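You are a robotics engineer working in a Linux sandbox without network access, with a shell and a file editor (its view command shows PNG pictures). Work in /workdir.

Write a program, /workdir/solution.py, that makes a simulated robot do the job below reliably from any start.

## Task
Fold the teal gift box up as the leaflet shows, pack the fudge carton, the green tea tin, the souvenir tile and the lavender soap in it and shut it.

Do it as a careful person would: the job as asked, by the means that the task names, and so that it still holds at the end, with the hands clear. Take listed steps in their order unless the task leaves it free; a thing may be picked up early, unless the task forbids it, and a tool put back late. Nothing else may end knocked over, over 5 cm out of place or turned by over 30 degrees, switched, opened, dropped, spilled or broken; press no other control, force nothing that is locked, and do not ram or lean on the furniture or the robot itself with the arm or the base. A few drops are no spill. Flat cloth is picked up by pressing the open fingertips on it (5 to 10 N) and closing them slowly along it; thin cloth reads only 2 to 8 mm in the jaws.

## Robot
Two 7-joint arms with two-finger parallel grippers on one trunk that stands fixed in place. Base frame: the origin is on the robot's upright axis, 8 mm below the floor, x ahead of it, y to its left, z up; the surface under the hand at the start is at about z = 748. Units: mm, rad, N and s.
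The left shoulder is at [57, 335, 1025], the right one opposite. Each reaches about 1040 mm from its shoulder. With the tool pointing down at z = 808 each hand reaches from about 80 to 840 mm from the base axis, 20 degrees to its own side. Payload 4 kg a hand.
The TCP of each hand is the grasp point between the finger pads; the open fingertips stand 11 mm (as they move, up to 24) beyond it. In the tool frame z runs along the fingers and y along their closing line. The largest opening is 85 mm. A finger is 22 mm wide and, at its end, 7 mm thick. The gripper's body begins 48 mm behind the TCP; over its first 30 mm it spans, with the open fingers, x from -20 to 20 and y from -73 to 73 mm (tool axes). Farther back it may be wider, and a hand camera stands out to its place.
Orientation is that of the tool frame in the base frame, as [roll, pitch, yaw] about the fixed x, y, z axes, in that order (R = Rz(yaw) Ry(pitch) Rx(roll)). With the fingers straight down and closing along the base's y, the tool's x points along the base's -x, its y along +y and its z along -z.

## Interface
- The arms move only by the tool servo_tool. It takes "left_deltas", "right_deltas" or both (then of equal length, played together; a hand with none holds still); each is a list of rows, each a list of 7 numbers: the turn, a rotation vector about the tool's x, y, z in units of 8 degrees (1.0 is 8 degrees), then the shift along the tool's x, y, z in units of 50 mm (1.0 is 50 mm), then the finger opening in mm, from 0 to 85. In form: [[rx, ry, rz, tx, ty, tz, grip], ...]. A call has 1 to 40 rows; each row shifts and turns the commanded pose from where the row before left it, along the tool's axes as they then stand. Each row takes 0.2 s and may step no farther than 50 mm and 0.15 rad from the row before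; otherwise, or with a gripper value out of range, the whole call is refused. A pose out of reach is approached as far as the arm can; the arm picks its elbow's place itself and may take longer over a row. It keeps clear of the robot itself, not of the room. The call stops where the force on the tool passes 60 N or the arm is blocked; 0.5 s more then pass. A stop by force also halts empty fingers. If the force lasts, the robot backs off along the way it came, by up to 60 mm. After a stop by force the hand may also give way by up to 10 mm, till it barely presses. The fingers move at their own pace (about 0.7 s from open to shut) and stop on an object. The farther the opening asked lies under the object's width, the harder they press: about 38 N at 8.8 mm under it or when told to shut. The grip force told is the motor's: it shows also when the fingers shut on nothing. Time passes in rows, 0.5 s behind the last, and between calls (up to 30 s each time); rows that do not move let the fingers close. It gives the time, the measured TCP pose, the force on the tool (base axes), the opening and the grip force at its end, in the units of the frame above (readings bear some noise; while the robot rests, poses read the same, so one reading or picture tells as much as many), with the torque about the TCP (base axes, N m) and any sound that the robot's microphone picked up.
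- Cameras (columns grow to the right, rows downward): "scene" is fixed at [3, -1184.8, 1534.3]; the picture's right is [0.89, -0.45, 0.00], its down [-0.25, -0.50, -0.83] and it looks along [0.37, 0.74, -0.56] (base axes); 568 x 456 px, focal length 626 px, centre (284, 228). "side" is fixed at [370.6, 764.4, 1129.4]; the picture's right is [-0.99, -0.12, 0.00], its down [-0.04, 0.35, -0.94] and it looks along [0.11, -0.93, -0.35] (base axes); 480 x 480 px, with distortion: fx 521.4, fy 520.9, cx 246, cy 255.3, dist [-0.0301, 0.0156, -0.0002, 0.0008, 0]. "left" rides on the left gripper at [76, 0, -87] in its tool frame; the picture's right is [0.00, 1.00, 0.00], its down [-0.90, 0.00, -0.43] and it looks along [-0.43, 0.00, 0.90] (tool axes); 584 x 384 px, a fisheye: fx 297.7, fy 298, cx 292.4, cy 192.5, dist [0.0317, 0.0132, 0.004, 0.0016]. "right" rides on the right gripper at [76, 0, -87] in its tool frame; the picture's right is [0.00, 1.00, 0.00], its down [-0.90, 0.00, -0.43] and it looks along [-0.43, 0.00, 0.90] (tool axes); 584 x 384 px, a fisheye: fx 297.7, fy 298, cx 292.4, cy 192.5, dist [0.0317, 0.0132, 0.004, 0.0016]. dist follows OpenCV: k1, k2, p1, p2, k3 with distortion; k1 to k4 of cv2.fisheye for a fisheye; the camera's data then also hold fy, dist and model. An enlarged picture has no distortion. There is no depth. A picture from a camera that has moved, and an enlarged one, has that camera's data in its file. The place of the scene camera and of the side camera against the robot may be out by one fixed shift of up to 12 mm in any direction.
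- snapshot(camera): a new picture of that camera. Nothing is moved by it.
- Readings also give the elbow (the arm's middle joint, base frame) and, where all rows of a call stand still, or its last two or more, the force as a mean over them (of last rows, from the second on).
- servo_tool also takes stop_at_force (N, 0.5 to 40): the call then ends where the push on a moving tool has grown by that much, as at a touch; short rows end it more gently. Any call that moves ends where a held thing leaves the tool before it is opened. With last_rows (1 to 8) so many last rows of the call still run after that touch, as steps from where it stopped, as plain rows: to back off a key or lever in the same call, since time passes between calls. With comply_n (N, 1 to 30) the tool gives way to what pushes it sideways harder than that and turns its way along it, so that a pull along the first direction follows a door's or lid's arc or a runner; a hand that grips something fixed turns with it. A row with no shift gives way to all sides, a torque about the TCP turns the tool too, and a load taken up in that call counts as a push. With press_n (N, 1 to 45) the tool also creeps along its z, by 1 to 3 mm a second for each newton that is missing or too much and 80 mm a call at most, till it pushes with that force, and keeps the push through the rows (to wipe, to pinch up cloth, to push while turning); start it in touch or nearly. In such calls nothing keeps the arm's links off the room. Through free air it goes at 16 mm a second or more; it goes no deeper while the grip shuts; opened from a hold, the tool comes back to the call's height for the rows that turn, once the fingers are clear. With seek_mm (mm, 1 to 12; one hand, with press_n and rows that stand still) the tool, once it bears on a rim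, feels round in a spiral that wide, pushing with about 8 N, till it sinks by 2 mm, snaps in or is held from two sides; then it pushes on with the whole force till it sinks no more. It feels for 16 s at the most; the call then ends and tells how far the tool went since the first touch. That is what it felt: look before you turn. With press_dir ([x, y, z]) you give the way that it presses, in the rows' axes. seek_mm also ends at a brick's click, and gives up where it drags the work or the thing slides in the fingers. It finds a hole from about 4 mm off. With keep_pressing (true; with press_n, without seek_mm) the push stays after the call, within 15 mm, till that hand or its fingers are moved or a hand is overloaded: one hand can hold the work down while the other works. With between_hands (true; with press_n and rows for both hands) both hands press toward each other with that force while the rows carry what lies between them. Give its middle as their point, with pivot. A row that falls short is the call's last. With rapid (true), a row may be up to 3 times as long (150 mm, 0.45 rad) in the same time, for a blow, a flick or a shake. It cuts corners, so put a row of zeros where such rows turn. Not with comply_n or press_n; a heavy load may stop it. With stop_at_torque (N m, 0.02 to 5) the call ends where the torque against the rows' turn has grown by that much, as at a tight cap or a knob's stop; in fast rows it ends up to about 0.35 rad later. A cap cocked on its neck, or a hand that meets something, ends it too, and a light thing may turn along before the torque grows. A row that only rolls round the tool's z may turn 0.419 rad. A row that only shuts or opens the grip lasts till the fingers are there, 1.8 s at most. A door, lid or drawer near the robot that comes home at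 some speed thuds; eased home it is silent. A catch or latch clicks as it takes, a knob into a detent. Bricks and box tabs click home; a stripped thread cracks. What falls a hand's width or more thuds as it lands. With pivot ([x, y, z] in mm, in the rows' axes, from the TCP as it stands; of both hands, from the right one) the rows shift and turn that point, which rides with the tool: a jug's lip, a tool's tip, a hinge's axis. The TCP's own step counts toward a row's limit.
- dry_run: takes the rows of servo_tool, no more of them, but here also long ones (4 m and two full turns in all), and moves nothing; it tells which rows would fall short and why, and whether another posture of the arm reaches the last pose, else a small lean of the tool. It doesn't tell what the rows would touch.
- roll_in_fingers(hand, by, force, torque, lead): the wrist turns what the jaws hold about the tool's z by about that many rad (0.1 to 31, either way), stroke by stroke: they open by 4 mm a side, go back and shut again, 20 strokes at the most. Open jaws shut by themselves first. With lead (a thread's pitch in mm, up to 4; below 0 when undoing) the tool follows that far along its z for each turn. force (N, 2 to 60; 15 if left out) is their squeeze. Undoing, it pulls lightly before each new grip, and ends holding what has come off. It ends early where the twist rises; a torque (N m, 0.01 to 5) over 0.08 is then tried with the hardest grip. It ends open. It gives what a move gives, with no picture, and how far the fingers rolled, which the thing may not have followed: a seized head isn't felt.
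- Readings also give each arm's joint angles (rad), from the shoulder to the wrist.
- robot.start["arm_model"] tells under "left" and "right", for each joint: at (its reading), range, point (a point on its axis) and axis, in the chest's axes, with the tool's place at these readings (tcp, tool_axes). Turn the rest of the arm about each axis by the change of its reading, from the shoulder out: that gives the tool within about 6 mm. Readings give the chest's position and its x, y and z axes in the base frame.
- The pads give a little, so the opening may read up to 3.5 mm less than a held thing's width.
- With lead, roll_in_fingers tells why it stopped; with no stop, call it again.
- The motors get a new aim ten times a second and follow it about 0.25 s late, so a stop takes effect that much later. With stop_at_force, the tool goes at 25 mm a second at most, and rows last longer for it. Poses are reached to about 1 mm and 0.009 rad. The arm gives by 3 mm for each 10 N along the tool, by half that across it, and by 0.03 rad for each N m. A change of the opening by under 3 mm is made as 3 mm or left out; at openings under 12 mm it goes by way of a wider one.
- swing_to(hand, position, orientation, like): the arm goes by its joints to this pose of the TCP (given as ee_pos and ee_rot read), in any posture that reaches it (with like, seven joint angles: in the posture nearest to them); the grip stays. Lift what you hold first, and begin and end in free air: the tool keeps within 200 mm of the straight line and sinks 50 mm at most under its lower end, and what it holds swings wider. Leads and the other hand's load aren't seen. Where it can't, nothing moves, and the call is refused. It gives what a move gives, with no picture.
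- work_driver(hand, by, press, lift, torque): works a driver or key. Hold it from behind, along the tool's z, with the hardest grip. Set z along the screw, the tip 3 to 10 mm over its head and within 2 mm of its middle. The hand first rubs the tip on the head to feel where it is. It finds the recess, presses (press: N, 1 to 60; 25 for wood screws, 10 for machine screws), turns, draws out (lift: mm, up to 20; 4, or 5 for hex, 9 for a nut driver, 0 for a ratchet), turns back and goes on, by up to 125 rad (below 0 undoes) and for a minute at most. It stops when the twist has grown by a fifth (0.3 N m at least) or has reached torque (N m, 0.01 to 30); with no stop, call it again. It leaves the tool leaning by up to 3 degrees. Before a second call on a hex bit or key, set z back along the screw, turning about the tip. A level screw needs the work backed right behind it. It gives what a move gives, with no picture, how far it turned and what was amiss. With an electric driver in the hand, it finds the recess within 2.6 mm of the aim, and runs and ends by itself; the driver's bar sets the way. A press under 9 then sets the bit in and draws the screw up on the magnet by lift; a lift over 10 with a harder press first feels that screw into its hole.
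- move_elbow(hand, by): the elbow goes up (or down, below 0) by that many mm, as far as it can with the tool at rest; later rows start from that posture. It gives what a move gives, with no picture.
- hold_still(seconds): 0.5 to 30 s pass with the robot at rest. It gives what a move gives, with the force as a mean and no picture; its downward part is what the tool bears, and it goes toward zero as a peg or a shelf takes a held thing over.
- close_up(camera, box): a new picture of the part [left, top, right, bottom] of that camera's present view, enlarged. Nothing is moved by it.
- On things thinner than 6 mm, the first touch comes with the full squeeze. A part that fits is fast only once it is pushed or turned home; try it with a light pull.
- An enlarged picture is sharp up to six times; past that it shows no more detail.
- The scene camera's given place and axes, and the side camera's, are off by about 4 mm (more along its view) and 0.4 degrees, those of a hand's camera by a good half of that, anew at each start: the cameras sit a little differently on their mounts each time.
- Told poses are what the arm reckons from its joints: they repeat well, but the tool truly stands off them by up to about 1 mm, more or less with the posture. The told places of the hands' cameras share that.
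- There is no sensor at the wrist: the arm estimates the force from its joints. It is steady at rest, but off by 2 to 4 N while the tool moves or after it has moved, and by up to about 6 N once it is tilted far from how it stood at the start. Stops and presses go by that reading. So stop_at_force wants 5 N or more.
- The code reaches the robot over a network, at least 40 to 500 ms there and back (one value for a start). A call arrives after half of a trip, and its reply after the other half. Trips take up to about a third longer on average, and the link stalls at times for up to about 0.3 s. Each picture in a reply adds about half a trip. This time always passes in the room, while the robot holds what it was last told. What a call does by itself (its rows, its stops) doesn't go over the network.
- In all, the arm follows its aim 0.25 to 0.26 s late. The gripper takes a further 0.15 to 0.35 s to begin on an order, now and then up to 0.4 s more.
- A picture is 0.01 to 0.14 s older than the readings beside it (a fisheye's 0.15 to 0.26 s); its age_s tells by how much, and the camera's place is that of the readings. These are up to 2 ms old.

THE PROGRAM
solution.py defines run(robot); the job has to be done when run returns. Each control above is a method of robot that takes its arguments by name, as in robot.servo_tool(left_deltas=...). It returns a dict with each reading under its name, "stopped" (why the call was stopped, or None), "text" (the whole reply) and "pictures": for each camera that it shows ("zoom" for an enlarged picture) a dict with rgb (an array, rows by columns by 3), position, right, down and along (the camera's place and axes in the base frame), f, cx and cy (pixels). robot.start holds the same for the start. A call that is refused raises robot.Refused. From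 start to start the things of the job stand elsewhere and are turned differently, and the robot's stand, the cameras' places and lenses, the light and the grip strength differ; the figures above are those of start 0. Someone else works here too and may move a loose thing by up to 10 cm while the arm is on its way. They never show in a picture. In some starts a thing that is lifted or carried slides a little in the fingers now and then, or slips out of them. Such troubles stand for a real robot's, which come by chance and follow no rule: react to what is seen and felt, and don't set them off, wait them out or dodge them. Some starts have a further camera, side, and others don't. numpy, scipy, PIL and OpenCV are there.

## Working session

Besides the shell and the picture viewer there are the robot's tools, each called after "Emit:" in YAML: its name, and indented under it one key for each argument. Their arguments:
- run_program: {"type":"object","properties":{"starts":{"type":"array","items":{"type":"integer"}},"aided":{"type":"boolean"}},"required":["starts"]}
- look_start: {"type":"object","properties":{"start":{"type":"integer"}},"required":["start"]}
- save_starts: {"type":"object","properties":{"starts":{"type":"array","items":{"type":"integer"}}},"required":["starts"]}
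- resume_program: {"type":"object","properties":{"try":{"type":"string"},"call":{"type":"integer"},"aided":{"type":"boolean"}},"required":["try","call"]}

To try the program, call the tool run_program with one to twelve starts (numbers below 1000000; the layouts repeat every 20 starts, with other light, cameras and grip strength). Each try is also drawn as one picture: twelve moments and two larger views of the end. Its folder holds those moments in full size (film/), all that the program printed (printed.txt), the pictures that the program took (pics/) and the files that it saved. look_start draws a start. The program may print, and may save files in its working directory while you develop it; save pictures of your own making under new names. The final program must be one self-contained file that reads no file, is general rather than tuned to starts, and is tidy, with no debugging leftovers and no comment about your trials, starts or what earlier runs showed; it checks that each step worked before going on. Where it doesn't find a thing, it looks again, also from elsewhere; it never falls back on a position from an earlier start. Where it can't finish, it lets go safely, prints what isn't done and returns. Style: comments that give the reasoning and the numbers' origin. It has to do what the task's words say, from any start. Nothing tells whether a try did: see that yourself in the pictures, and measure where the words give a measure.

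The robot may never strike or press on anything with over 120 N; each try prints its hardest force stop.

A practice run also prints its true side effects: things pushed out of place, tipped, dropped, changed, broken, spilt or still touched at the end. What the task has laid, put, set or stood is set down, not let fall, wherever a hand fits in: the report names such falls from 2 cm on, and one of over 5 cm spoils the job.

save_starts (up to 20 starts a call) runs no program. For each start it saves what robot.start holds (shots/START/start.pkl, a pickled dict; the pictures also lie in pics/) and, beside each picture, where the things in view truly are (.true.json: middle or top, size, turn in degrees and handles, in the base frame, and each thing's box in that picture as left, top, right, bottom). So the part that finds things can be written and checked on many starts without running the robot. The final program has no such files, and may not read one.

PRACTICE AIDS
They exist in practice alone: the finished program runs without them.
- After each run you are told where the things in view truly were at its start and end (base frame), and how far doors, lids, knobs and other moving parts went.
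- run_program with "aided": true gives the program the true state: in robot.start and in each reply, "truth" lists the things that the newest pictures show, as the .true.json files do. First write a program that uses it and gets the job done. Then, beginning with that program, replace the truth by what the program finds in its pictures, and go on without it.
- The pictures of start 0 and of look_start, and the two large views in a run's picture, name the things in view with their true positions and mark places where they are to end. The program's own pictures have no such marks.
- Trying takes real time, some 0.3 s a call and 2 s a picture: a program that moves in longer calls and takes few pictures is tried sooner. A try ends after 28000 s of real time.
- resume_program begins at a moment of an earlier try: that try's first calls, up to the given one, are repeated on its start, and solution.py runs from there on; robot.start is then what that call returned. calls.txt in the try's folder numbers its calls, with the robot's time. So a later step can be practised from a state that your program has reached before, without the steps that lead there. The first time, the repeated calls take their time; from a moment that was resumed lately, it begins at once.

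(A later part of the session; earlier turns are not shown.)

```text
truly, parts that move: teal gift box right lid wing turns from 90 (shut) to 0 (open) degrees: 0 at the start, 0 to 156.2 on the way, 92 at the end; teal gift box right back ear turns from 90 (shut) to 0 (open) degrees: 0 at the start, -66.5 to 145.7 on the way, 89.5 at the end; teal gift box right front ear turns from 90 (shut) to 0 (open) degrees: -0 at the start, -66.5 to 150.4 on the way, 89.6 at the end; teal gift box lid turns from 90 (shut) to 0 (open) degrees: 0 at the start, -1.1 to 93.4 on the way, 93.4 at the end; teal gift box back wall turns from 90 (shut) to 0 (open) degrees: -0 at the start, -0 to 90.5 on the way, 87.8 at the end; teal gift box right side turns from 90 (shut) to 0 (open) degrees: 0 at the start, 0 to 157.3 on the way, 89.8 at the end; teal gift box lid flap turns from 90 (shut) to 0 (open) degrees: 0 at the start, -1.6 to 110 on the way, 86.4 at the end; teal gift box inner wall turns from 90 (shut) to 0 (open) degrees: -0 at the start, -3.7 to 108.8 on the way, 95.1 at the end

start 132: the program ran to its end; ended at 740 s after 297 calls; force stops 0; side effects: none; picture: runs/032_start132/film.png
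truly, at the start (base frame, mm): teal gift box middle [474.0, -175.0, 738.0], turned 2.0 degrees; fudge carton middle [409.0, 312.0, 746.0], turned -58.0 degrees; teal gift box inside top [474.0, -173.0, 739.0], turned 2.0 degrees; green tea tin middle [503.0, 257.0, 747.0], turned 42.0 degrees; souvenir tile middle [705.0, 146.0, 744.0], turned -58.0 degrees; lavender soap middle [308.0, -404.0, 746.0], turned 135.0 degrees; teal gift box lid flap middle [460.0, 153.0, 738.0], turned to 0.0 degrees (shut 90.0, open 0.0); teal gift box lid middle [464.0, 49.0, 738.0], turned to 0.0 degrees (shut 90.0, open 0.0); teal gift box right lid wing middle [573.0, 57.0, 738.0], turned to 0.0 degrees (shut 90.0, open 0.0); teal gift box right side middle [593.0, -169.0, 738.0], turned to 0.0 degrees (shut 90.0, open 0.0); teal gift box front wall middle [479.0, -289.0, 738.0], turned to -0.0 degrees (shut 90.0, open 0.0); gift box leaflet middle [734.0, -167.0, 869.0], turned -91.0 degrees; teal gift box wall top middle [480.0, -320.0, 738.0], turned to -0.0 degrees (shut 90.0, open 0.0); teal gift box right front ear middle [598.0, -282.0, 738.0], turned to -0.0 degrees (shut 90.0, open 0.0); teal gift box back wall middle [469.0, -60.0, 738.0], turned to -0.0 degrees (shut 90.0, open 0.0); teal gift box left side middle [355.0, -180.0, 738.0], turned to 0.0 degrees (shut 90.0, open 0.0)
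truly, at the end (base frame, mm): teal gift box middle [436.0, -46.0, 738.0], turned -5.0 degrees; fudge carton middle [397.0, -69.0, 749.0], turned -96.0 degrees; teal gift box inside top [436.0, -45.0, 739.0], turned -5.0 degrees; green tea tin middle [463.0, -85.0, 750.0], turned -35.0 degrees; souvenir tile middle [408.0, 3.0, 747.0], turned -95.0 degrees; lavender soap middle [474.0, -17.0, 749.0], turned -96.0 degrees; teal gift box wall top middle [428.0, -130.0, 793.0], turned to 84.3 degrees (shut 90.0, open 0.0); teal gift box front wall middle [428.0, -133.0, 765.0], turned to 89.5 degrees (shut 90.0, open 0.0); teal gift box right front ear middle [490.0, -135.0, 766.0], turned to 89.6 degrees (shut 90.0, open 0.0); teal gift box inner wall middle [429.0, -126.0, 766.0], turned to 94.9 degrees (shut 90.0, open 0.0); teal gift box lid flap middle [429.0, -121.0, 767.0], turned to 86.8 degrees (shut 90.0, open 0.0); teal gift box left front ear middle [366.0, -124.0, 766.0], turned to 89.6 degrees (shut 90.0, open 0.0); teal gift box lid middle [437.0, -39.0, 792.0], turned to 93.0 degrees (shut 90.0, open 0.0); gift box leaflet middle [734.0, -167.0, 869.0], turned -91.0 degrees; teal gift box right lid wing middle [520.0, -50.0, 770.0], turned to 97.4 degrees (shut 90.0, open 0.0); teal gift box right side middle [527.0, -55.0, 765.0], turned to 89.4 degrees (shut 90.0, open 0.0)
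truly, parts that move: teal gift box lid flap turns from 90 (shut) to 0 (open) degrees: 0 at the start, -1.3 to 111.6 on the way, 86.8 at the end; teal gift box lid turns from 90 (shut) to 0 (open) degrees: 0 at the start, -1.1 to 93 on the way, 93 at the end; teal gift box right lid wing turns from 90 (shut) to 0 (open) degrees: 0 at the start, 0 to 164.8 on the way, 97.4 at the end; teal gift box right side turns from 90 (shut) to 0 (open) degrees: 0 at the start, 0 to 147 on the way, 89.4 at the end; teal gift box front wall turns from 90 (shut) to 0 (open) degrees: -0 at the start, -0 to 90.5 on the way, 89.5 at the end; teal gift box wall top turns from 90 (shut) to 0 (open) degrees: -0 at the start, -0 to 98.5 on the way, 84.3 at the end; teal gift box right front ear turns from 90 (shut) to 0 (open) degrees: -0 at the start, -28 to 144.5 on the way, 89.6 at the end; teal gift box back wall turns from 90 (shut) to 0 (open) degrees: -0 at the start, -0 to 90.5 on the way, 87.8 at the end

start 140: the program ran to its end; ended at 641 s after 285 calls; force stops 0; side effects: none; picture: runs/032_start140/film.png
truly, at the start (base frame, mm): teal gift box middle [434.0, -49.0, 743.0], turned -175.0 degrees; fudge carton middle [442.0, 276.0, 752.0], turned -109.0 degrees; teal gift box inside top [434.0, -51.0, 745.0], turned -175.0 degrees; green tea tin middle [688.0, 128.0, 752.0], turned 38.0 degrees; souvenir tile middle [597.0, 207.0, 750.0], turned 145.0 degrees; lavender soap middle [480.0, -574.0, 752.0], turned -66.0 degrees; teal gift box left lid wing middle [560.0, -267.0, 743.0], turned to 0.0 degrees (shut 90.0, open 0.0); teal gift box lid middle [452.0, -272.0, 743.0], turned to 0.0 degrees (shut 90.0, open 0.0); teal gift box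 lid flap middle [460.0, -376.0, 743.0], turned to 0.0 degrees (shut 90.0, open 0.0); teal gift box left back ear middle [561.0, -152.0, 743.0], turned to 0.0 degrees (shut 90.0, open 0.0); teal gift box back wall middle [443.0, -163.0, 743.0], turned to -0.0 degrees (shut 90.0, open 0.0); teal gift box right lid wing middle [344.0, -284.0, 743.0], turned to 0.0 degrees (shut 90.0, open 0.0); teal gift box inner wall middle [419.0, 126.0, 743.0], turned to -0.0 degrees (shut 90.0, open 0.0); gift box leaflet middle [834.0, -194.0, 874.0], turned -99.0 degrees; teal gift box wall top middle [422.0, 95.0, 743.0], turned to -0.0 degrees (shut 90.0, open 0.0); teal gift box front wall middle [424.0, 65.0, 743.0], turned to -0.0 degrees (shut 90.0, open 0.0)
truly, at the end (base frame, mm): teal gift box middle [473.0, 63.0, 743.0], turned 178.0 degrees; fudge carton middle [438.0, 87.0, 755.0], turned -92.0 degrees; teal gift box inside top [473.0, 62.0, 745.0], turned 178.0 degrees; green tea tin middle [505.0, 95.0, 755.0], turned -1.0 degrees; souvenir tile middle [439.0, 15.0, 753.0], turned 88.0 degrees; lavender soap middle [508.0, 29.0, 755.0], turned 88.0 degrees; teal gift box wall top middle [475.0, 147.0, 799.0], turned to 85.6 degrees (shut 90.0, open 0.0); teal gift box right front ear middle [413.0, 149.0, 771.0], turned to 89.6 degrees (shut 90.0, open 0.0); teal gift box front wall middle [475.0, 150.0, 771.0], turned to 89.5 degrees (shut 90.0, open 0.0); teal gift box inner wall middle [475.0, 143.0, 772.0], turned to 93.7 degrees (shut 90.0, open 0.0); teal gift box lid flap middle [475.0, 139.0, 772.0], turned to 86.4 degrees (shut 90.0, open 0.0); teal gift box left front ear middle [538.0, 145.0, 771.0], turned to 89.6 degrees (shut 90.0, open 0.0);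 teal gift box lid middle [473.0, 56.0, 796.0], turned to 93.4 degrees (shut 90.0, open 0.0); teal gift box right lid wing middle [388.0, 62.0, 775.0], turned to 96.1 degrees (shut 90.0, open 0.0); teal gift box right side middle [381.0, 66.0, 771.0], turned to 89.7 degrees (shut 90.0, open 0.0); teal gift box left lid wing middle [557.0, 57.0, 775.0], turned to 97.4 degrees (shut 90.0, open 0.0)
truly, parts that move: teal gift box left lid wing turns from 90 (shut) to 0 (open) degrees: 0 at the start, 0 to 165.3 on the way, 97.4 at the end; teal gift box lid turns from 90 (shut) to 0 (open) degrees: 0 at the start, -1.1 to 93.4 on the way, 93.4 at the end; teal gift box lid flap turns from 90 (shut) to 0 (open) degrees: 0 at the start, -1.5 to 111.4 on the way, 86.4 at the end; teal gift box left back ear turns from 90 (shut) to 0 (open) degrees: 0 at the start, -45.1 to 144.8 on the way, 89.7 at the end; teal gift box back wall turns from 90 (shut) to 0 (open) degrees: -0 at the start, -0 to 90.5 on the way, 87.8 at the end; teal gift box right lid wing turns from 90 (shut) to 0 (open) degrees: 0 at the start, 0 to 162.9 on the way, 96.1 at the end; teal gift box inner wall turns from 90 (shut) to 0 (open) degrees: -0 at the start, -3.6 to 100.6 on the way, 93.7 at the end; teal gift box wall top turns from 90 (shut) to 0 (open) degrees: -0 at the start, -0 to 98.3 on the way, 85.6 at the end

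start 143: the program ran to its end; ended at 620 s after 270 calls; force stops 0; side effects: none; picture: runs/032_start143/film.png
truly, at the start (base frame, mm): teal gift box middle [525.0, 57.0, 747.0], turned -164.0 degrees; fudge carton middle [444.0, 395.0, 756.0], turned 136.0 degrees; teal gift box inside top [526.0, 55.0, 749.0], turned -164.0 degrees; green tea tin middle [581.0, 445.0, 756.0], turned 94.0 degrees; souvenir tile middle [621.0, 338.0, 754.0], turned -40.0 degrees; lavender soap middle [590.0, -438.0, 756.0], turned 111.0 degrees; teal gift box inner wall middle [476.0, 225.0, 747.0], turned to -0.0 degrees (shut 90.0, open 0.0); teal gift box wall top middle [484.0, 196.0, 747.0], turned to -0.0 degrees (shut 90.0, open 0.0); teal gift box left front ear middle [608.0, 198.0, 747.0], turned to -0.0 degrees (shut 90.0, open 0.0); teal gift box front wall middle [493.0, 166.0, 747.0], turned to -0.0 degrees (shut 90.0, open 0.0); teal gift box right side middle [411.0, 23.0, 747.0], turned to 0.0 degrees (shut 90.0, open 0.0); teal gift box right back ear middle [443.0, -85.0, 747.0], turned to 0.0 degrees (shut 90.0, open 0.0); teal gift box right front ear middle [380.0, 131.0, 747.0], turned to -0.0 degrees (shut 90.0, open 0.0); teal gift box back wall middle [558.0, -53.0, 747.0], turned to -0.0 degrees (shut 90.0, open 0.0); teal gift box right lid wing middle [486.0, -192.0, 747.0], turned to 0.0 degrees (shut 90.0, open 0.0); teal gift box left side middle [640.0, 90.0, 747.0], turned to 0.0 degrees (shut 90.0, open 0.0)
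truly, at the end (base frame, mm): teal gift box middle [486.0, 72.0, 747.0], turned -179.0 degrees; fudge carton middle [450.0, 95.0, 759.0], turned 90.0 degrees; teal gift box inside top [486.0, 70.0, 749.0], turned -179.0 degrees; green tea tin middle [517.0, 105.0, 759.0], turned 31.0 degrees; souvenir tile middle [455.0, 23.0, 757.0], turned -89.0 degrees; lavender soap middle [522.0, 39.0, 759.0], turned 91.0 degrees; teal gift box wall top middle [485.0, 156.0, 803.0], turned to 84.0 degrees (shut 90.0, open 0.0); teal gift box right front ear middle [423.0, 155.0, 775.0], turned to 89.6 degrees (shut 90.0, open 0.0); teal gift box front wall middle [485.0, 159.0, 775.0], turned to 89.5 degrees (shut 90.0, open 0.0); teal gift box inner wall middle [485.0, 152.0, 776.0], turned to 95.2 degrees (shut 90.0, open 0.0); teal gift box lid flap middle [486.0, 147.0, 776.0], turned to 86.5 degrees (shut 90.0, open 0.0); teal gift box left front ear middle [548.0, 156.0, 775.0], turned to 89.6 degrees (shut 90.0, open 0.0); teal gift box lid middle [486.0, 65.0, 801.0], turned to 93.3 degrees (shut 90.0, open 0.0); teal gift box right lid wing middle [400.0, 67.0, 779.0], turned to 92.2 degrees (shut 90.0, open 0.0); teal gift box right side middle [395.0, 71.0, 775.0], turned to 89.8 degrees (shut 90.0, open 0.0); teal gift box left lid wing middle [571.0, 69.0, 779.0], turned to 96.4 degrees (shut 90.0, open 0.0)
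truly, parts that move: teal gift box inner wall turns from 90 (shut) to 0 (open) degrees: -0 at the start, -3.3 to 109.4 on the way, 95.2 at the end; teal gift box wall top turns from 90 (shut) to 0 (open) degrees: -0 at the start, -0 to 98.3 on the way, 84 at the end; teal gift box left front ear turns from 90 (shut) to 0 (open) degrees: -0 at the start, -38.6 to 146.4 on the way, 89.6 at the end; teal gift box front wall turns from 90 (shut) to 0 (open) degrees: -0 at the start, -0 to 90.5 on the way, 89.5 at the end; teal gift box right side turns from 90 (shut) to 0 (open) degrees: 0 at the start, 0 to 157.3 on the way, 89.8 at the end; teal gift box right back ear turns from 90 (shut) to 0 (open) degrees: 0 at the start, -66.5 to 146.3 on the way, 89.5 at the end; teal gift box right front ear turns from 90 (shut) to 0 (open) degrees: -0 at the start, -66.5 to 147.9 on the way, 89.6 at the end; teal gift box back wall turns from 90 (shut) to 0 (open) degrees: -0 at the start, -0.1 to 90.5 on the way, 87.8 at the end

start 146: the program ran to its end; ended at 654 s after 277 calls; force stops 0; side effects: none; picture: runs/032_start146/film.png
truly, at the start (base frame, mm): teal gift box middle [518.0, 81.0, 742.0], turned 167.0 degrees; fudge carton middle [579.0, 422.0, 750.0], turned 13.0 degrees; teal gift box inside top [517.0, 80.0, 743.0], turned 167.0 degrees; green tea tin middle [487.0, 356.0, 751.0], turned 79.0 degrees; souvenir tile middle [329.0, 357.0, 748.0], turned -107.0 degrees; lavender soap middle [502.0, -327.0, 750.0], turned -103.0 degrees; teal gift box right back ear middle [377.0, -2.0, 742.0], turned to 0.0 degrees (shut 90.0, open 0.0); teal gift box right lid wing middle [362.0, -116.0, 742.0], turned to 0.0 degrees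 (shut 90.0, open 0.0); teal gift box back wall middle [492.0, -30.0, 742.0], turned to -0.0 degrees (shut 90.0, open 0.0); teal gift box right side middle [401.0, 108.0, 742.0], turned to 0.0 degrees (shut 90.0, open 0.0); teal gift box lid middle [468.0, -136.0, 742.0], turned to 0.0 degrees (shut 90.0, open 0.0); teal gift box inner wall middle [556.0, 253.0, 742.0], turned to -0.0 degrees (shut 90.0, open 0.0); teal gift box right front ear middle [426.0, 217.0, 742.0], turned to -0.0 degrees (shut 90.0, open 0.0); teal gift box lid flap middle [445.0, -238.0, 742.0], turned to 0.0 degrees (shut 90.0, open 0.0); teal gift box wall top middle [550.0, 223.0, 742.0], turned to -0.0 degrees (shut 90.0, open 0.0); teal gift box left back ear middle [609.0, -55.0, 742.0], turned to 0.0 degrees (shut 90.0, open 0.0)
truly, at the end (base frame, mm): teal gift box middle [475.0, 61.0, 742.0], turned 180.0 degrees; fudge carton middle [439.0, 83.0, 753.0], turned -90.0 degrees; teal gift box inside top [475.0, 59.0, 743.0], turned 180.0 degrees; green tea tin middle [507.0, 93.0, 754.0], turned 14.0 degrees; souvenir tile middle [442.0, 12.0, 751.0], turned 180.0 degrees; lavender soap middle [510.0, 25.0, 753.0], turned -90.0 degrees; teal gift box wall top middle [475.0, 144.0, 797.0], turned to 85.2 degrees (shut 90.0, open 0.0); teal gift box right front ear middle [413.0, 144.0, 770.0], turned to 89.6 degrees (shut 90.0, open 0.0); teal gift box front wall middle [475.0, 147.0, 770.0], turned to 89.5 degrees (shut 90.0, open 0.0); teal gift box inner wall middle [475.0, 140.0, 770.0], turned to 94.0 degrees (shut 90.0, open 0.0); teal gift box lid flap middle [475.0, 136.0, 771.0], turned to 86.5 degrees (shut 90.0, open 0.0); teal gift box left front ear middle [538.0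, 144.0, 770.0], turned to 89.6 degrees (shut 90.0, open 0.0); teal gift box lid middle [474.0, 54.0, 795.0], turned to 93.3 degrees (shut 90.0, open 0.0); teal gift box right lid wing middle [389.0, 57.0, 774.0], turned to 94.2 degrees (shut 90.0, open 0.0); teal gift box right side middle [383.0, 61.0, 770.0], turned to 89.5 degrees (shut 90.0, open 0.0); teal gift box left lid wing middle [559.0, 56.0, 774.0], turned to 96.5 degrees (shut 90.0, open 0.0)
truly, parts that move: teal gift box right back ear turns from 90 (shut) to 0 (open) degrees: 0 at the start, -66.3 to 143.2 on the way, 89.7 at the end; teal gift box right lid wing turns from 90 (shut) to 0 (open) degrees: 0 at the start, 0 to 159.6 on the way, 94.2 at the end; teal gift box back wall turns from 90 (shut) to 0 (open) degrees: -0 at the start, -0.2 to 90.5 on the way, 87.8 at the end; teal gift box right side turns from 90 (shut) to 0 (open) degrees: 0 at the start, 0 to 157.2 on the way, 89.5 at the end; teal gift box lid turns from 90 (shut) to 0 (open) degrees: 0 at the start, -1.2 to 93.3 on the way, 93.3 at the end; teal gift box inner wall turns from 90 (shut) to 0 (open) degrees: -0 at the start, -3.7 to 101 on the way, 94 at the end; teal gift box right front ear turns from 90 (shut) to 0 (open) degrees: -0 at the start, -66.3 to 147.5 on the way, 89.6 at the end; teal gift box lid flap turns from 90 (shut) to 0 (open) degrees: 0 at the start, -1.5 to 110.6 on the way, 86.5 at the end

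start 148: the program ran to its end; ended at 344 s after 156 calls; force stops 1, the hardest at 64 N; side effects: gr box is still touched; gr box front is still touched; gr box roll is still touched; gr box inner is still touched; picture: runs/032_start148/film.png
truly, at the start (base frame, mm): teal gift box middle [562.0, 52.0, 737.0], turned 170.0 degrees; fudge carton middle [326.0, 248.0, 745.0], turned -56.0 degrees; teal gift box inside top [562.0, 50.0, 738.0], turned 170.0 degrees; green tea tin middle [354.0, 110.0, 746.0], turned 2.0 degrees; souvenir tile middle [294.0, 410.0, 743.0], turned 109.0 degrees; lavender soap middle [329.0, -335.0, 745.0], turned -46.0 degrees; teal gift box right back ear middle [425.0, -38.0, 737.0], turned to 0.0 degrees (shut 90.0, open 0.0); teal gift box back wall middle [542.0, -61.0, 737.0], turned to -0.0 degrees (shut 90.0, open 0.0); teal gift box right lid wing middle [415.0, -153.0, 737.0], turned to 0.0 degrees (shut 90.0, open 0.0); teal gift box lid middle [522.0, -168.0, 737.0], turned to 0.0 degrees (shut 90.0, open 0.0); teal gift box right side middle [445.0, 73.0, 737.0], turned to 0.0 degrees (shut 90.0, open 0.0); teal gift box left back ear middle [659.0, -80.0, 737.0], turned to 0.0 degrees (shut 90.0, open 0.0); teal gift box lid flap middle [504.0, -271.0, 737.0], turned to 0.0 degrees (shut 90.0, open 0.0); teal gift box left lid wing middle [629.0, -191.0, 737.0], turned to 0.0 degrees (shut 90.0, open 0.0); teal gift box right front ear middle [465.0, 183.0, 737.0], turned to -0.0 degrees (shut 90.0, open 0.0); teal gift box left side middle [679.0, 31.0, 737.0], turned to 0.0 degrees (shut 90.0, open 0.0)
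truly, at the end (base frame, mm): teal gift box middle [483.0, 59.0, 737.0], turned 179.0 degrees; fudge carton middle [415.0, 385.0, 745.0], turned -57.0 degrees; teal gift box inside top [483.0, 57.0, 739.0], turned 179.0 degrees; green tea tin middle [535.0, 385.0, 746.0], turned 2.0 degrees; souvenir tile middle [294.0, 410.0, 743.0], turned 109.0 degrees; lavender soap middle [329.0, -335.0, 745.0], turned -46.0 degrees; teal gift box wall top middle [484.0, 155.0, 795.0], turned to 7.7 degrees (shut 90.0, open 0.0); teal gift box inner wall middle [484.0, 130.0, 788.0], turned to 114.7 degrees (shut 90.0, open 0.0); teal gift box front wall middle [484.0, 150.0, 765.0], turned to 80.3 degrees (shut 90.0, open 0.0); teal gift box back wall middle [481.0, -55.0, 737.0], turned to 0.2 degrees (shut 90.0, open 0.0); teal gift box left front ear middle [545.0, 138.0, 764.0], turned to 96.7 degrees (shut 90.0, open 0.0); teal gift box right front ear middle [422.0, 139.0, 764.0], turned to 96.4 degrees (shut 90.0, open 0.0); teal gift box left back ear middle [572.0, -55.0, 764.0], turned to -0.2 degrees (shut 90.0, open 0.0); teal gift box right side middle [392.0, 60.0, 765.0], turned to 92.0 degrees (shut 90.0, open 0.0); teal gift box left side middle [573.0, 58.0, 765.0], turned to 92.0 degrees (shut 90.0, open 0.0); teal gift box right back ear middle [373.0, -47.0, 765.0], turned to -36.7 degrees (shut 90.0, open 0.0)
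truly, parts that move: teal gift box right back ear turns from 90 (shut) to 0 (open) degrees: 0 at the start, -67.6 to 0.1 on the way, -36.7 at the end; teal gift box back wall turns from 90 (shut) to 0 (open) degrees: -0 at the start, -0 to 2.2 on the way, 0.2 at the end; teal gift box right lid wing turns from 90 (shut) to 0 (open) degrees: 0 at the start, 0 to 0.1 on the way, 0.1 at the end; teal gift box lid turns from 90 (shut) to 0 (open) degrees: 0 at the start, -0.2 to 0 on the way, -0 at the end; teal gift box right side turns from 90 (shut) to 0 (open) degrees: 0 at the start, 0 to 157.6 on the way, 92 at the end; teal gift box left back ear turns from 90 (shut) to 0 (open) degrees: 0 at the start, -11.6 to 0 on the way, -0.2 at the end; teal gift box lid flap turns from 90 (shut) to 0 (open) degrees: 0 at the start, 0 to 0 on the way, 0 at the end; teal gift box left lid wing turns from 90 (shut) to 0 (open) degrees: 0 at the start, 0 to 0 on the way, 0 at the end

start 153: the program ran to its end; ended at 210 s after 84 calls; force stops 1, the hardest at 60 N; side effects: gr box is still touched; gr box right front ear is still touched; picture: runs/032_start153/film.png
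truly, at the start (base frame, mm): teal gift box middle [528.0, 107.0, 735.0], turned -151.0 degrees; fudge carton middle [534.0, 494.0, 744.0], turned 170.0 degrees; teal gift box inside top [529.0, 105.0, 737.0], turned -151.0 degrees; green tea tin middle [624.0, 361.0, 744.0], turned -37.0 degrees; souvenir tile middle [386.0, 372.0, 742.0], turned 112.0 degrees; lavender soap middle [490.0, -253.0, 744.0], turned 162.0 degrees; teal gift box right side middle [424.0, 49.0, 735.0], turned to 0.0 degrees (shut 90.0, open 0.0); teal gift box right back ear middle [479.0, -49.0, 735.0], turned to 0.0 degrees (shut 90.0, open 0.0); teal gift box right front ear middle [370.0, 148.0, 735.0], turned to -0.0 degrees (shut 90.0, open 0.0); teal gift box back wall middle [584.0, 7.0, 735.0], turned to -0.0 degrees (shut 90.0, open 0.0); teal gift box right lid wing middle [543.0, -144.0, 735.0], turned to 0.0 degrees (shut 90.0, open 0.0); teal gift box front wall middle [473.0, 207.0, 735.0], turned to -0.0 degrees (shut 90.0, open 0.0); teal gift box wall top middle [458.0, 234.0, 735.0], turned to -0.0 degrees (shut 90.0, open 0.0); teal gift box inner wall middle [443.0, 260.0, 735.0], turned to -0.0 degrees (shut 90.0, open 0.0); teal gift box left front ear middle [578.0, 263.0, 735.0], turned to -0.0 degrees (shut 90.0, open 0.0); teal gift box lid middle [636.0, -89.0, 735.0], turned to 0.0 degrees (shut 90.0, open 0.0)
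truly, at the end (base frame, mm): teal gift box middle [484.0, 32.0, 735.0], turned -178.0 degrees; fudge carton middle [534.0, 494.0, 744.0], turned 170.0 degrees; teal gift box inside top [484.0, 30.0, 737.0], turned -178.0 degrees; green tea tin middle [624.0, 361.0, 744.0], turned -37.0 degrees; souvenir tile middle [386.0, 372.0, 742.0], turned 112.0 degrees; lavender soap middle [490.0, -395.0, 744.0], turned 162.0 degrees; teal gift box right front ear middle [368.0, 135.0, 760.0], turned to -34.5 degrees (shut 90.0, open 0.0); teal gift box back wall middle [489.0, -82.0, 735.0], turned to -0.3 degrees (shut 90.0, open 0.0); teal gift box right side middle [389.0, 28.0, 763.0], turned to 81.9 degrees (shut 90.0, open 0.0); teal gift box left side middle [576.0, 36.0, 763.0], turned to 89.8 degrees (shut 90.0, open 0.0); teal gift box right back ear middle [375.0, -78.0, 760.0], turned to -38.9 degrees (shut 90.0, open 0.0); teal gift box left back ear middle [593.0, -74.0, 763.0], turned to -24.7 degrees (shut 90.0, open 0.0); teal gift box front wall middle [480.0, 146.0, 735.0], turned to 0.4 degrees (shut 90.0, open 0.0); teal gift box wall top middle [479.0, 177.0, 735.0], turned to -0.0 degrees (shut 90.0, open 0.0); teal gift box inner wall middle [477.0, 207.0, 736.0], turned to 0.0 degrees (shut 90.0, open 0.0); teal gift box lid middle [493.0, -191.0, 735.0], turned to 0.2 degrees (shut 90.0, open 0.0)
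truly, parts that move: teal gift box right side turns from 90 (shut) to 0 (open) degrees: 0 at the start, 0 to 157.4 on the way, 81.9 at the end; teal gift box right back ear turns from 90 (shut) to 0 (open) degrees: 0 at the start, -66.7 to 0.1 on the way, -38.9 at the end; teal gift box right front ear turns from 90 (shut) to 0 (open) degrees: -0 at the start, -66.8 to 0.1 on the way, -34.5 at the end; teal gift box back wall turns from 90 (shut) to 0 (open) degrees: -0 at the start, -0.3 to -0 on the way, -0.3 at the end; teal gift box right lid wing turns from 90 (shut) to 0 (open) degrees: 0 at the start, 0 to 0 on the way, 0 at the end; teal gift box front wall turns from 90 (shut) to 0 (open) degrees: -0 at the start, -0 to 0.4 on the way, 0.4 at the end; teal gift box wall top turns from 90 (shut) to 0 (open) degrees: -0 at the start, -0 to -0 on the way, -0 at the end; teal gift box inner wall turns from 90 (shut) to 0 (open) degrees: -0 at the start, -0 to -0 on the way, 0 at the end

start 156: the program ran to its end; ended at 386 s after 177 calls; force stops 0; side effects: gr box front is still touched; gr box inner is still touched; gr box right back ear is still touched; picture: runs/032_start156/film.png
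truly, at the start (base frame, mm): teal gift box middle [632.0, 53.0, 749.0], turned 145.0 degrees; fudge carton middle [523.0, 370.0, 757.0], turned 115.0 degrees; teal gift box inside top [631.0, 51.0, 750.0], turned 145.0 degrees; green tea tin middle [504.0, 247.0, 758.0], turned 10.0 degrees; souvenir tile middle [622.0, 278.0, 755.0], turned -1.0 degrees; lavender soap middle [493.0, -404.0, 757.0], turned -145.0 degrees; teal gift box lid middle [506.0, -131.0, 749.0], turned to 0.0 degrees (shut 90.0, open 0.0); teal gift box back wall middle [567.0, -42.0, 749.0], turned to -0.0 degrees (shut 90.0, open 0.0); teal gift box left lid wing middle [593.0, -196.0, 749.0], turned to 0.0 degrees (shut 90.0, open 0.0); teal gift box right lid wing middle [414.0, -73.0, 749.0], turned to 0.0 degrees (shut 90.0, open 0.0); teal gift box left back ear middle [666.0, -108.0, 749.0], turned to 0.0 degrees (shut 90.0, open 0.0); teal gift box lid flap middle [447.0, -217.0, 749.0], turned to 0.0 degrees (shut 90.0, open 0.0); teal gift box right back ear middle [470.0, 27.0, 749.0], turned to 0.0 degrees (shut 90.0, open 0.0); teal gift box left side middle [730.0, -15.0, 749.0], turned to -0.0 degrees (shut 90.0, open 0.0); teal gift box right side middle [534.0, 120.0, 749.0], turned to 0.0 degrees (shut 90.0, open 0.0); teal gift box right front ear middle [598.0, 213.0, 749.0], turned to -0.0 degrees (shut 90.0, open 0.0)
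truly, at the end (base frame, mm): teal gift box middle [528.0, 117.0, 755.0], turned -176.0 degrees; fudge carton middle [520.0, 430.0, 757.0], turned 115.0 degrees; teal gift box inside top [528.0, 115.0, 756.0], turned -176.0 degrees; green tea tin middle [670.0, 399.0, 758.0], turned 10.0 degrees; souvenir tile middle [610.0, 490.0, 755.0], turned -1.0 degrees; lavender soap middle [493.0, -404.0, 757.0], turned -145.0 degrees; teal gift box inner wall middle [521.0, 196.0, 784.0], turned to 98.0 degrees (shut 90.0, open 0.0); teal gift box front wall middle [520.0, 203.0, 783.0], turned to 90.1 degrees (shut 90.0, open 0.0); teal gift box wall top middle [519.0, 199.0, 810.0], turned to 82.5 degrees (shut 90.0, open 0.0); teal gift box right back ear middle [418.0, 8.0, 774.0], turned to -55.6 degrees (shut 90.0, open 0.0); teal gift box right front ear middle [458.0, 195.0, 779.0], turned to 90.0 degrees (shut 90.0, open 0.0); teal gift box left front ear middle [582.0, 204.0, 787.0], turned to 89.7 degrees (shut 90.0, open 0.0); teal gift box right side middle [435.0, 110.0, 776.0], turned to 88.6 degrees (shut 90.0, open 0.0); teal gift box left side middle [618.0, 123.0, 789.0], turned to 90.0 degrees (shut 90.0, open 0.0); teal gift box right lid wing middle [438.0, -118.0, 751.0], turned to 0.6 degrees (shut 90.0, open 0.0); teal gift box back wall middle [537.0, 3.0, 756.0], turned to 1.3 degrees (shut 90.0, open 0.0)
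truly, parts that move: teal gift box lid turns from 90 (shut) to 0 (open) degrees: 0 at the start, 0 to 0.2 on the way, 0.2 at the end; teal gift box back wall turns from 90 (shut) to 0 (open) degrees: -0 at the start, -0.1 to 1.5 on the way, 1.3 at the end; teal gift box left lid wing turns from 90 (shut) to 0 (open) degrees: 0 at the start, 0 to 0 on the way, 0 at the end; teal gift box right lid wing turns from 90 (shut) to 0 (open) degrees: 0 at the start, 0 to 0.6 on the way, 0.6 at the end; teal gift box left back ear turns from 90 (shut) to 0 (open) degrees: 0 at the start, -49.2 to 0 on the way, -22.5 at the end; teal gift box lid flap turns from 90 (shut) to 0 (open) degrees: 0 at the start, 0 to 0 on the way, 0 at the end; teal gift box right back ear turns from 90 (shut) to 0 (open) degrees: 0 at the start, -68.2 to 0.5 on the way, -55.6 at the end; teal gift box left side turns from 90 (shut) to 0 (open) degrees: -0 at the start, -0 to 152.3 on the way, 90 at the end

start 158: the program ran to its end; ended at 701 s after 278 calls; force stops 0; side effects: none; picture: runs/032_start158/film.png
truly, at the start (base frame, mm): teal gift box middle [386.0, 95.0, 745.0], turned -174.0 degrees; fudge carton middle [380.0, 390.0, 754.0], turned 46.0 degrees; teal gift box inside top [386.0, 94.0, 747.0], turned -174.0 degrees; green tea tin middle [701.0, 274.0, 754.0], turned 19.0 degrees; souvenir tile middle [500.0, 375.0, 752.0], turned -131.0 degrees; lavender soap middle [566.0, -347.0, 754.0], turned 133.0 degrees; teal gift box left lid wing middle [517.0, -119.0, 745.0], turned to 0.0 degrees (shut 90.0, open 0.0); teal gift box left back ear middle [516.0, -4.0, 745.0], turned to 0.0 degrees (shut 90.0, open 0.0); teal gift box lid middle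 [409.0, -127.0, 745.0], turned to 0.0 degrees (shut 90.0, open 0.0); teal gift box back wall middle [398.0, -18.0, 745.0], turned to -0.0 degrees (shut 90.0, open 0.0); teal gift box left front ear middle [493.0, 220.0, 745.0], turned to -0.0 degrees (shut 90.0, open 0.0); gift box leaflet middle [785.0, -6.0, 877.0], turned -97.0 degrees; teal gift box lid flap middle [420.0, -231.0, 745.0], turned to 0.0 degrees (shut 90.0, open 0.0); teal gift box inner wall middle [368.0, 270.0, 745.0], turned to -0.0 degrees (shut 90.0, open 0.0); teal gift box left side middle [505.0, 108.0, 745.0], turned to 0.0 degrees (shut 90.0, open 0.0); teal gift box wall top middle [371.0, 240.0, 745.0], turned to -0.0 degrees (shut 90.0, open 0.0)
truly, at the end (base frame, mm): teal gift box middle [480.0, 86.0, 745.0], turned -180.0 degrees; fudge carton middle [443.0, 107.0, 757.0], turned -90.0 degrees; teal gift box inside top [480.0, 84.0, 747.0], turned -180.0 degrees; green tea tin middle [511.0, 118.0, 757.0], turned -135.0 degrees; souvenir tile middle [450.0, 36.0, 755.0], turned -180.0 degrees; lavender soap middle [516.0, 50.0, 757.0], turned -90.0 degrees; teal gift box wall top middle [479.0, 170.0, 801.0], turned to 84.6 degrees (shut 90.0, open 0.0); teal gift box right front ear middle [417.0, 169.0, 773.0], turned to 89.6 degrees (shut 90.0, open 0.0); teal gift box front wall middle [479.0, 173.0, 773.0], turned to 89.5 degrees (shut 90.0, open 0.0); teal gift box inner wall middle [479.0, 166.0, 774.0], turned to 94.6 degrees (shut 90.0, open 0.0); teal gift box lid flap middle [479.0, 161.0, 774.0], turned to 86.6 degrees (shut 90.0, open 0.0); teal gift box left front ear middle [541.0, 170.0, 773.0], turned to 89.6 degrees (shut 90.0, open 0.0); teal gift box lid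 middle [480.0, 79.0, 799.0], turned to 93.3 degrees (shut 90.0, open 0.0); teal gift box right lid wing middle [394.0, 82.0, 777.0], turned to 94.8 degrees (shut 90.0, open 0.0); teal gift box right side middle [388.0, 85.0, 773.0], turned to 89.5 degrees (shut 90.0, open 0.0); teal gift box left lid wing middle [565.0, 83.0, 777.0], turned to 94.6 degrees (shut 90.0, open 0.0)
truly, parts that move: teal gift box left lid wing turns from 90 (shut) to 0 (open) degrees: 0 at the start, 0 to 160.5 on the way, 94.6 at the end; teal gift box left back ear turns from 90 (shut) to 0 (open) degrees: 0 at the start, -27.9 to 142.3 on the way, 89.7 at the end; teal gift box lid turns from 90 (shut) to 0 (open) degrees: 0 at the start, -1.2 to 93.3 on the way, 93.3 at the end; teal gift box back wall turns from 90 (shut) to 0 (open) degrees: -0 at the start, -0 to 90.5 on the way, 87.8 at the end; teal gift box left front ear turns from 90 (shut) to 0 (open) degrees: -0 at the start, -27.9 to 145.8 on the way, 89.6 at the end; teal gift box lid flap turns from 90 (shut) to 0 (open) degrees: 0 at the start, -1.5 to 112.5 on the way, 86.6 at the end; teal gift box inner wall turns from 90 (shut) to 0 (open) degrees: -0 at the start, -3.9 to 109.4 on the way, 94.6 at the end; teal gift box left side turns from 90 (shut) to 0 (open) degrees: 0 at the start, 0 to 146.9 on the way, 88.9 at the end

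start 159: the program ran to its end; ended at 48 s after 17 calls; force stops 0; side effects: none; picture: runs/032_start159/film.png
truly, at the start (base frame, mm): teal gift box middle [664.0, -197.0, 739.0], turned 15.0 degrees; fudge carton middle [478.0, 366.0, 748.0], turned -177.0 degrees; teal gift box inside top [663.0, -196.0, 741.0], turned 15.0 degrees; green tea tin middle [769.0, 171.0, 748.0], turned -55.0 degrees; souvenir tile middle [743.0, 292.0, 746.0], turned -56.0 degrees; lavender soap middle [486.0, -446.0, 748.0], turned -77.0 degrees; teal gift box left side middle [549.0, -229.0, 739.0], turned to 0.0 degrees (shut 90.0, open 0.0); teal gift box left back ear middle [519.0, -121.0, 739.0], turned to 0.0 degrees (shut 90.0, open 0.0); teal gift box left front ear middle [579.0, -338.0, 739.0], turned to -0.0 degrees (shut 90.0, open 0.0); teal gift box back wall middle [633.0, -87.0, 739.0], turned to -0.0 degrees (shut 90.0, open 0.0); teal gift box front wall middle [694.0, -308.0, 739.0], turned to -0.0 degrees (shut 90.0, open 0.0); teal gift box left lid wing middle [499.0, -8.0, 739.0], turned to 0.0 degrees (shut 90.0, open 0.0); teal gift box wall top middle [702.0, -337.0, 739.0], turned to -0.0 degrees (shut 90.0, open 0.0); teal gift box inner wall middle [710.0, -367.0, 739.0], turned to -0.0 degrees (shut 90.0, open 0.0); teal gift box lid middle [604.0, 18.0, 739.0], turned to 0.0 degrees (shut 90.0, open 0.0); teal gift box right side middle [778.0, -166.0, 739.0], turned to 0.0 degrees (shut 90.0, open 0.0)
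truly, at the end (base frame, mm): teal gift box middle [664.0, -197.0, 739.0], turned 15.0 degrees; fudge carton middle [478.0, 366.0, 748.0], turned -177.0 degrees; teal gift box inside top [663.0, -196.0, 741.0], turned 15.0 degrees; green tea tin middle [769.0, 171.0, 748.0], turned -55.0 degrees; souvenir tile middle [743.0, 292.0, 746.0], turned -56.0 degrees; lavender soap middle [486.0, -446.0, 748.0], turned -77.0 degrees; teal gift box left side middle [549.0, -229.0, 739.0], turned to 0.0 degrees (shut 90.0, open 0.0); teal gift box lid flap middle [576.0, 118.0, 739.0], turned to 0.0 degrees (shut 90.0, open 0.0); teal gift box left back ear middle [519.0, -121.0, 739.0], turned to 0.0 degrees (shut 90.0, open 0.0); teal gift box back wall middle [633.0, -87.0, 739.0], turned to -0.0 degrees (shut 90.0, open 0.0); teal gift box left front ear middle [579.0, -338.0, 739.0], turned to -0.0 degrees (shut 90.0, open 0.0); teal gift box front wall middle [694.0, -308.0, 739.0], turned to -0.0 degrees (shut 90.0, open 0.0); teal gift box wall top middle [702.0, -337.0, 739.0], turned to -0.0 degrees (shut 90.0, open 0.0); teal gift box right side middle [778.0, -166.0, 739.0], turned to 0.0 degrees (shut 90.0, open 0.0); teal gift box lid middle [604.0, 18.0, 739.0], turned to 0.0 degrees (shut 90.0, open 0.0); teal gift box right lid wing middle [708.0, 50.0, 739.0], turned to 0.0 degrees (shut 90.0, open 0.0)
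truly, parts that move: teal gift box left side turns from 90 (shut) to 0 (open) degrees: 0 at the start, 0 to 0 on the way, 0 at the end; teal gift box left back ear turns from 90 (shut) to 0 (open) degrees: 0 at the start, 0 to 0 on the way, 0 at the end; teal gift box left front ear turns from 90 (shut) to 0 (open) degrees: -0 at the start, -0 to -0 on the way, -0 at the end; teal gift box back wall turns from 90 (shut) to 0 (open) degrees: -0 at the start, -0 to -0 on the way, -0 at the end; teal gift box front wall turns from 90 (shut) to 0 (open) degrees: -0 at the start, -0 to -0 on the way, -0 at the end; teal gift box left lid wing turns from 90 (shut) to 0 (open) degrees: 0 at the start, 0 to 0 on the way, 0 at the end; teal gift box wall top turns from 90 (shut) to 0 (open) degrees: -0 at the start, -0 to -0 on the way, -0 at the end; teal gift box inner wall turns from 90 (shut) to 0 (open) degrees: -0 at the start, -0 to -0 on the way, -0 at the end
```

```bash
cd /workdir && cut -c1-170 runs/032_start159/log.txt | tail -22; for s in 121 124 129 132 140 143 146 148 153 156 158; do echo "-- $s"; grep "pry_side:1011\|overfold_side:102[5]\|FIT.*fold_side.* [nf]s=[6-9]" runs/032_start$s/log.txt | sed 's/w[0-9.]*\/[0-9]*//; s/^#[0-9]* [0-9]*s //; s/x=.*h=[-0-9.]*//' | cut -c1-110 | awk '!/FIT/ || $2!=p {print} {p=$2}'; done
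```

```text
== STEP 0 finding the blank and the gifts after call 0 t=0
  FIT #8 survey:871 n=550 x=661.8 y=-197.4 h=105.5 z=732.5 true(-2,-0,6 -0.5°)  [ 0.2 -0.2 -1.7  0.4 -0.2  0.1] [-1.1 -1.8  0.5 -0.1 -0.3 -0. ]
  SEE fudge carton r380 0.86 [479.1 367.  732.5] true [-1.1 -1.   5.5]
  SEE green tea tin r380 0.88 [767.8 169.4 732.5] true [1.2 1.6 5.5]
  SEE souvenir tile r380 0.55 [772.6 168.7 732.5] true [-29.6 123.3   5.5]
  SEE lavender soap r380 0.96 [ 484.9 -448.3  732.5] true [1.1 2.3 5.5]
#9 33s survey:866 l -67,622,302 g0,0,0 F0,0,0 w85.1/0 r 158,-188,303 g0,0,0 F0,1,1 w85.1/0 | true(-2,0,6 -0.5°)
  FIT #11 survey:871 n=624 x=661.8 y=-197.7 h=105.6 z=732.4 true(-2,0,6 -0.6°)  [ 0.1 -0.2 -2.1  0.4 -0.2  0.1] [-1.8 -2.   0.9 -0.2 -0.2 -0.1]
  SEE souvenir tile r380 0.55 [772.7 168.5 732.4] true [-29.7 123.5   5.6]
#12 42s survey:866 l -47,399,302 g0,0,0 F0,2,-1 w85.1/0 r 60,15,302 g0,0,0 F-1,-1,2 w85.1/0 | true(-2,0,6 -0.6°)
  FIT #14 survey:871 n=936 x=661.8 y=-197.3 h=105.5 z=733.1 true(-2,-0,5 -0.5°)  [ 2.2 -1.3 -1.6  0.1 -0.4  0.1] [-2.1 -1.2  0.2 -0.1 -0.2 -0.1]
  SEE souvenir tile r380 0.60 [768.1 175.5 733.1] true [-25.1 116.5   4.9]
  SEE souvenir tile r380 0.55 [773.7 169.4 733.1] true [-30.7 122.6   4.9]
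FAILED finding the blank and the gifts not found: the souvenir tile
 [0.328, 0.613, 0.199, 1.009, -0.115, 1.531, -0.946] [0.344, 0.614, 0.227, 1.009, -0.126, 1.534, -0.937]
-- 121
pry_side:1011 r -149,-4,26 g-13,-4,7 F-20,-2,6  | fs=28 true(2,-2,0 -0.8°)
overfold_side:1025 r -70,-1,27 g-6,-1,12 F-6,-4,17  | fbe=-17 ffe=-17 fs=143 true(0,0,0 -0.7°)
  FIT #54 fold_side:985 n=76  fs=87.4 true(-0,0,0 -0.5°) 
pry_side:1011 r 147,-1,18 g12,-1,-1 F19,-3,4  | ns=22 true(-6,0,0 0.5°)
overfold_side:1025 r 67,1,24 g4,1,8 F12,-5,19  | nbe=-29 nfe=-29 ns=148 true(0,0,0 -0.2°)
  FIT #74 fold_side:985 n=111  ns=92.6 true(0,0,0 -0.2°) 
-- 124
pry_side:1011 l -136,-1,20 g-1,-1,1 F-3,1,-2  | true(0,-2,0 1.2°)
overfold_side:1025 l -64,-1,16 g-1,0,0 F-3,1,-2  | true(-1,0,0 -0.1°)
pry_side:1011 l -146,-4,28 g-13,-4,9 F-18,-3,6  | fs=36 true(2,-1,0 0.7°)
overfold_side:1025 l -70,0,27 g-7,0,12 F-8,-3,14  | fbe=-17 ffe=-17 fs=143 true(-1,0,0 -0.2°)
  FIT #74 fold_side:985 n=127  fs=86.8 true(-0,1,-0 -0.3°) 
pry_side:1011 l 145,-1,17 g10,-1,-2 F18,-2,-1  | ns=18 true(-9,1,0 -1.3°)
  FIT #87 fold_side:983 n=135  ns=6.7 true(0,-0,-0 -0.0°) 
overfold_side:1025 l 60,1,16 g-2,1,0 F-2,-1,-3  | true(-7,0,0 -1.0°)
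  FIT #94 fold_side:985 n=127  ns=6.4 true(-0,1,-0 0.1°) 
pry_side:1011 l 141,0,18 g9,0,-1 F17,-3,2  | ns=26 true(-10,1,0 -0.8°)
overfold_side:1025 l 67,1,23 g4,1,8 F13,-5,17  | nbe=-36 nfe=-36 ns=150 true(0,0,0 0.4°)
  FIT #114 fold_side:985 n=96  ns=93.8 true(0,0,-0 0.3°) 
-- 129
pry_side:1011 l -149,-5,27 g-13,-5,8 F-20,-3,3  | fs=28 true(2,-3,0 1.2°)
overfold_side:1025 l -69,-1,27 g-6,-1,12 F-7,-4,15  | fbe=-18 ffe=-18 fs=144 true(-1,0,0 -0.1°)
  FIT #58 fold_side:985 n=83  fs=87.8 true(-1,0,-0 -0.2°) 
pry_side:1011 l 144,-1,17 g9,-1,-2 F18,-2,0  | ns=22 true(-9,1,0 -1.0°)
overfold_side:1025 l 67,1,24 g4,1,8 F12,-4,19  | nbe=-28 nfe=-28 ns=148 true(-1,0,0 -0.0°)
  FIT #78 fold_side:985 n=115  ns=92.3 true(0,-0,-0 0.1°) 
-- 132
pry_side:1011 r -150,-4,27 g-14,-4,7 F-21,-1,5  | fs=29 true(0,-1,0 -0.1°)
overfold_side:1025 r -70,0,27 g-6,0,11 F-6,-4,15  | fbe=-16 ffe=-16 fs=143 true(-1,1,0 -0.4°)
  FIT #66 fold_side:985 n=79  fs=85.9 true(-0,-0,-0 -0.2°) 
pry_side:1011 r 147,-1,18 g12,-1,-1 F19,-4,-1  | ns=19 true(-8,0,0 0.7°)
overfold_side:1025 r 67,1,24 g4,1,8 F10,-5,18  | nbe=-30 nfe=-30 ns=148 true(-1,0,0 -0.2°)
  FIT #86 fold_side:985 n=96  ns=92.2 true(-1,1,-0 -0.2°) 
-- 140
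pry_side:1011 l -150,-4,27 g-14,-4,8 F-20,-1,4  | fs=28 true(2,-1,0 1.3°)
overfold_side:1025 l -71,0,27 g-7,0,11 F-4,-3,16  | fbe=-18 ffe=-18 fs=144 true(0,0,0 0.4°)
  FIT #66 fold_side:985 n=128  fs=88.8 true(1,1,0 0.2°) 
pry_side:1011 l 148,-2,16 g12,-2,-3 F20,-2,0  | ns=17 true(-6,0,0 -0.7°)
overfold_side:1025 l 67,1,24 g4,1,9 F11,-4,17  | nbe=-26 nfe=-26 ns=147 true(-2,0,0 0.3°)
  FIT #86 fold_side:985 n=108  ns=91.5 true(-0,0,0 0.4°) 
-- 143
pry_side:1011 l -149,-4,28 g-13,-4,9 F-18,-3,5  | fs=29 true(1,-2,0 0.6°)
overfold_side:1025 l -70,-1,27 g-7,-1,12 F-5,-3,15  | fbe=-18 ffe=-18 fs=144 true(-1,0,0 0.5°)
  FIT #41 fold_side:985 n=86  fs=87.8 true(0,-0,0 0.3°) 
pry_side:1011 l 146,-2,18 g10,-2,-1 F19,-3,3  | ns=22 true(-9,0,0 -0.6°)
overfold_side:1025 l 67,1,25 g4,1,9 F12,-4,18  | nbe=-30 nfe=-30 ns=148 true(0,-1,0 0.3°)
  FIT #61 fold_side:985 n=107  ns=91.9 true(0,-0,0 0.2°) 
-- 146
pry_side:1011 l -149,-4,27 g-13,-4,8 F-21,-3,0  | fs=28 true(3,-3,-1 1.4°)
overfold_side:1025 l -70,-1,27 g-6,-1,12 F-6,-4,16  | fbe=-19 ffe=-19 fs=144 true(1,-1,-1 0.3°)
  FIT #58 fold_side:985 n=104  fs=89.9 true(2,-1,-1 0.3°) 
pry_side:1011 l 148,-2,16 g12,-1,-3 F20,-2,-1  | ns=16 true(-7,-2,-1 -0.7°)
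overfold_side:1025 l 67,1,24 g4,1,8 F12,-6,17  | nbe=-28 nfe=-28 ns=148 true(-2,-1,-1 0.4°)
  FIT #78 fold_side:985 n=101  ns=92.9 true(-0,-2,-1 0.5°) 
-- 148
pry_side:1011 l -149,-4,27 g-13,-4,8 F-20,-1,2  | fs=29 true(2,-2,0 1.3°)
overfold_side:1025 l -68,1,24 g-5,1,9 F-5,-1,12  | fbe=-5 ffe=-5 fs=138 true(11,-1,0 2.2°)
  FIT #66 fold_side:985 n=129  fs=82.9 true(0,-0,-0 0.1°) 
pry_side:1011 l 147,-2,17 g12,-2,-2 F22,-1,0  | ns=18 true(-7,-1,0 -0.8°)
overfold_side:1025 l 67,0,24 g4,0,8 F12,-5,22  | nbe=-29 nfe=-29 ns=148 true(-1,-1,0 -0.0°)
  FIT #86 fold_side:985 n=81  ns=92.6 true(0,-1,-0 -0.2°) 
-- 153
pry_side:1011 l -149,-4,27 g-13,-4,7 F-19,-1,4  | fs=28 true(2,-2,1 0.8°)
overfold_side:1025 l -70,0,27 g-6,-1,11 F-5,-3,15  | fbe=-19 ffe=-19 fs=144 true(0,-1,1 -0.1°)
  FIT #54 fold_side:985 n=102  fs=90.1 true(-0,-0,1 -0.3°) 
pry_side:1011 l 148,-2,18 g12,-2,-1 F21,-5,2  | ns=21 true(-6,-1,1 -0.2°)
overfold_side:1025 l 68,0,24 g5,0,9 F11,-6,21  | nbe=-29 nfe=-29 ns=148 true(-1,0,1 0.4°)
  FIT #74 fold_side:985 n=91  ns=92.7 true(0,0,1 0.2°) 
-- 156
pry_side:1011 l -149,-6,27 g-13,-6,8 F-19,-4,4  | fs=28 true(3,-3,0 1.3°)
overfold_side:1025 l -70,-1,27 g-7,-1,11 F-5,-1,17  | fbe=-19 ffe=-19 fs=144 true(-1,0,0 -0.0°)
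  FIT #89 fold_side:985 n=81  fs=89.6 true(-0,-0,-0 -0.2°) 
pry_side:1011 l 146,-3,17 g10,-3,-2 F19,-2,1  | ns=21 true(-8,0,0 -1.0°)
overfold_side:1025 l 68,0,23 g5,0,8 F12,-2,22  | nbe=-29 nfe=-29 ns=148 true(-1,-1,0 0.1°)
  FIT #109 fold_side:985 n=105  ns=93.3 true(-1,-0,-0 -0.0°) 
-- 158
pry_side:1011 l -148,-6,26 g-12,-6,7 F-19,-3,4  | fs=28 true(2,-3,0 0.8°)
overfold_side:1025 l -70,-1,28 g-7,-1,12 F-4,-4,15  | fbe=-17 ffe=-17 fs=143 true(0,0,0 0.4°)
  FIT #41 fold_side:985 n=104  fs=86.7 true(1,-0,0 0.3°) 
pry_side:1011 l 147,-2,16 g11,-2,-3 F19,-2,1  | ns=17 true(-9,-1,0 -0.7°)
overfold_side:1025 l 67,1,24 g4,1,8 F13,-4,16  | nbe=-28 nfe=-28 ns=148 true(-2,0,0 0.2°)
  FIT #61 fold_side:985 n=94  ns=92.0 true(-0,-1,0 0.1°) 
```

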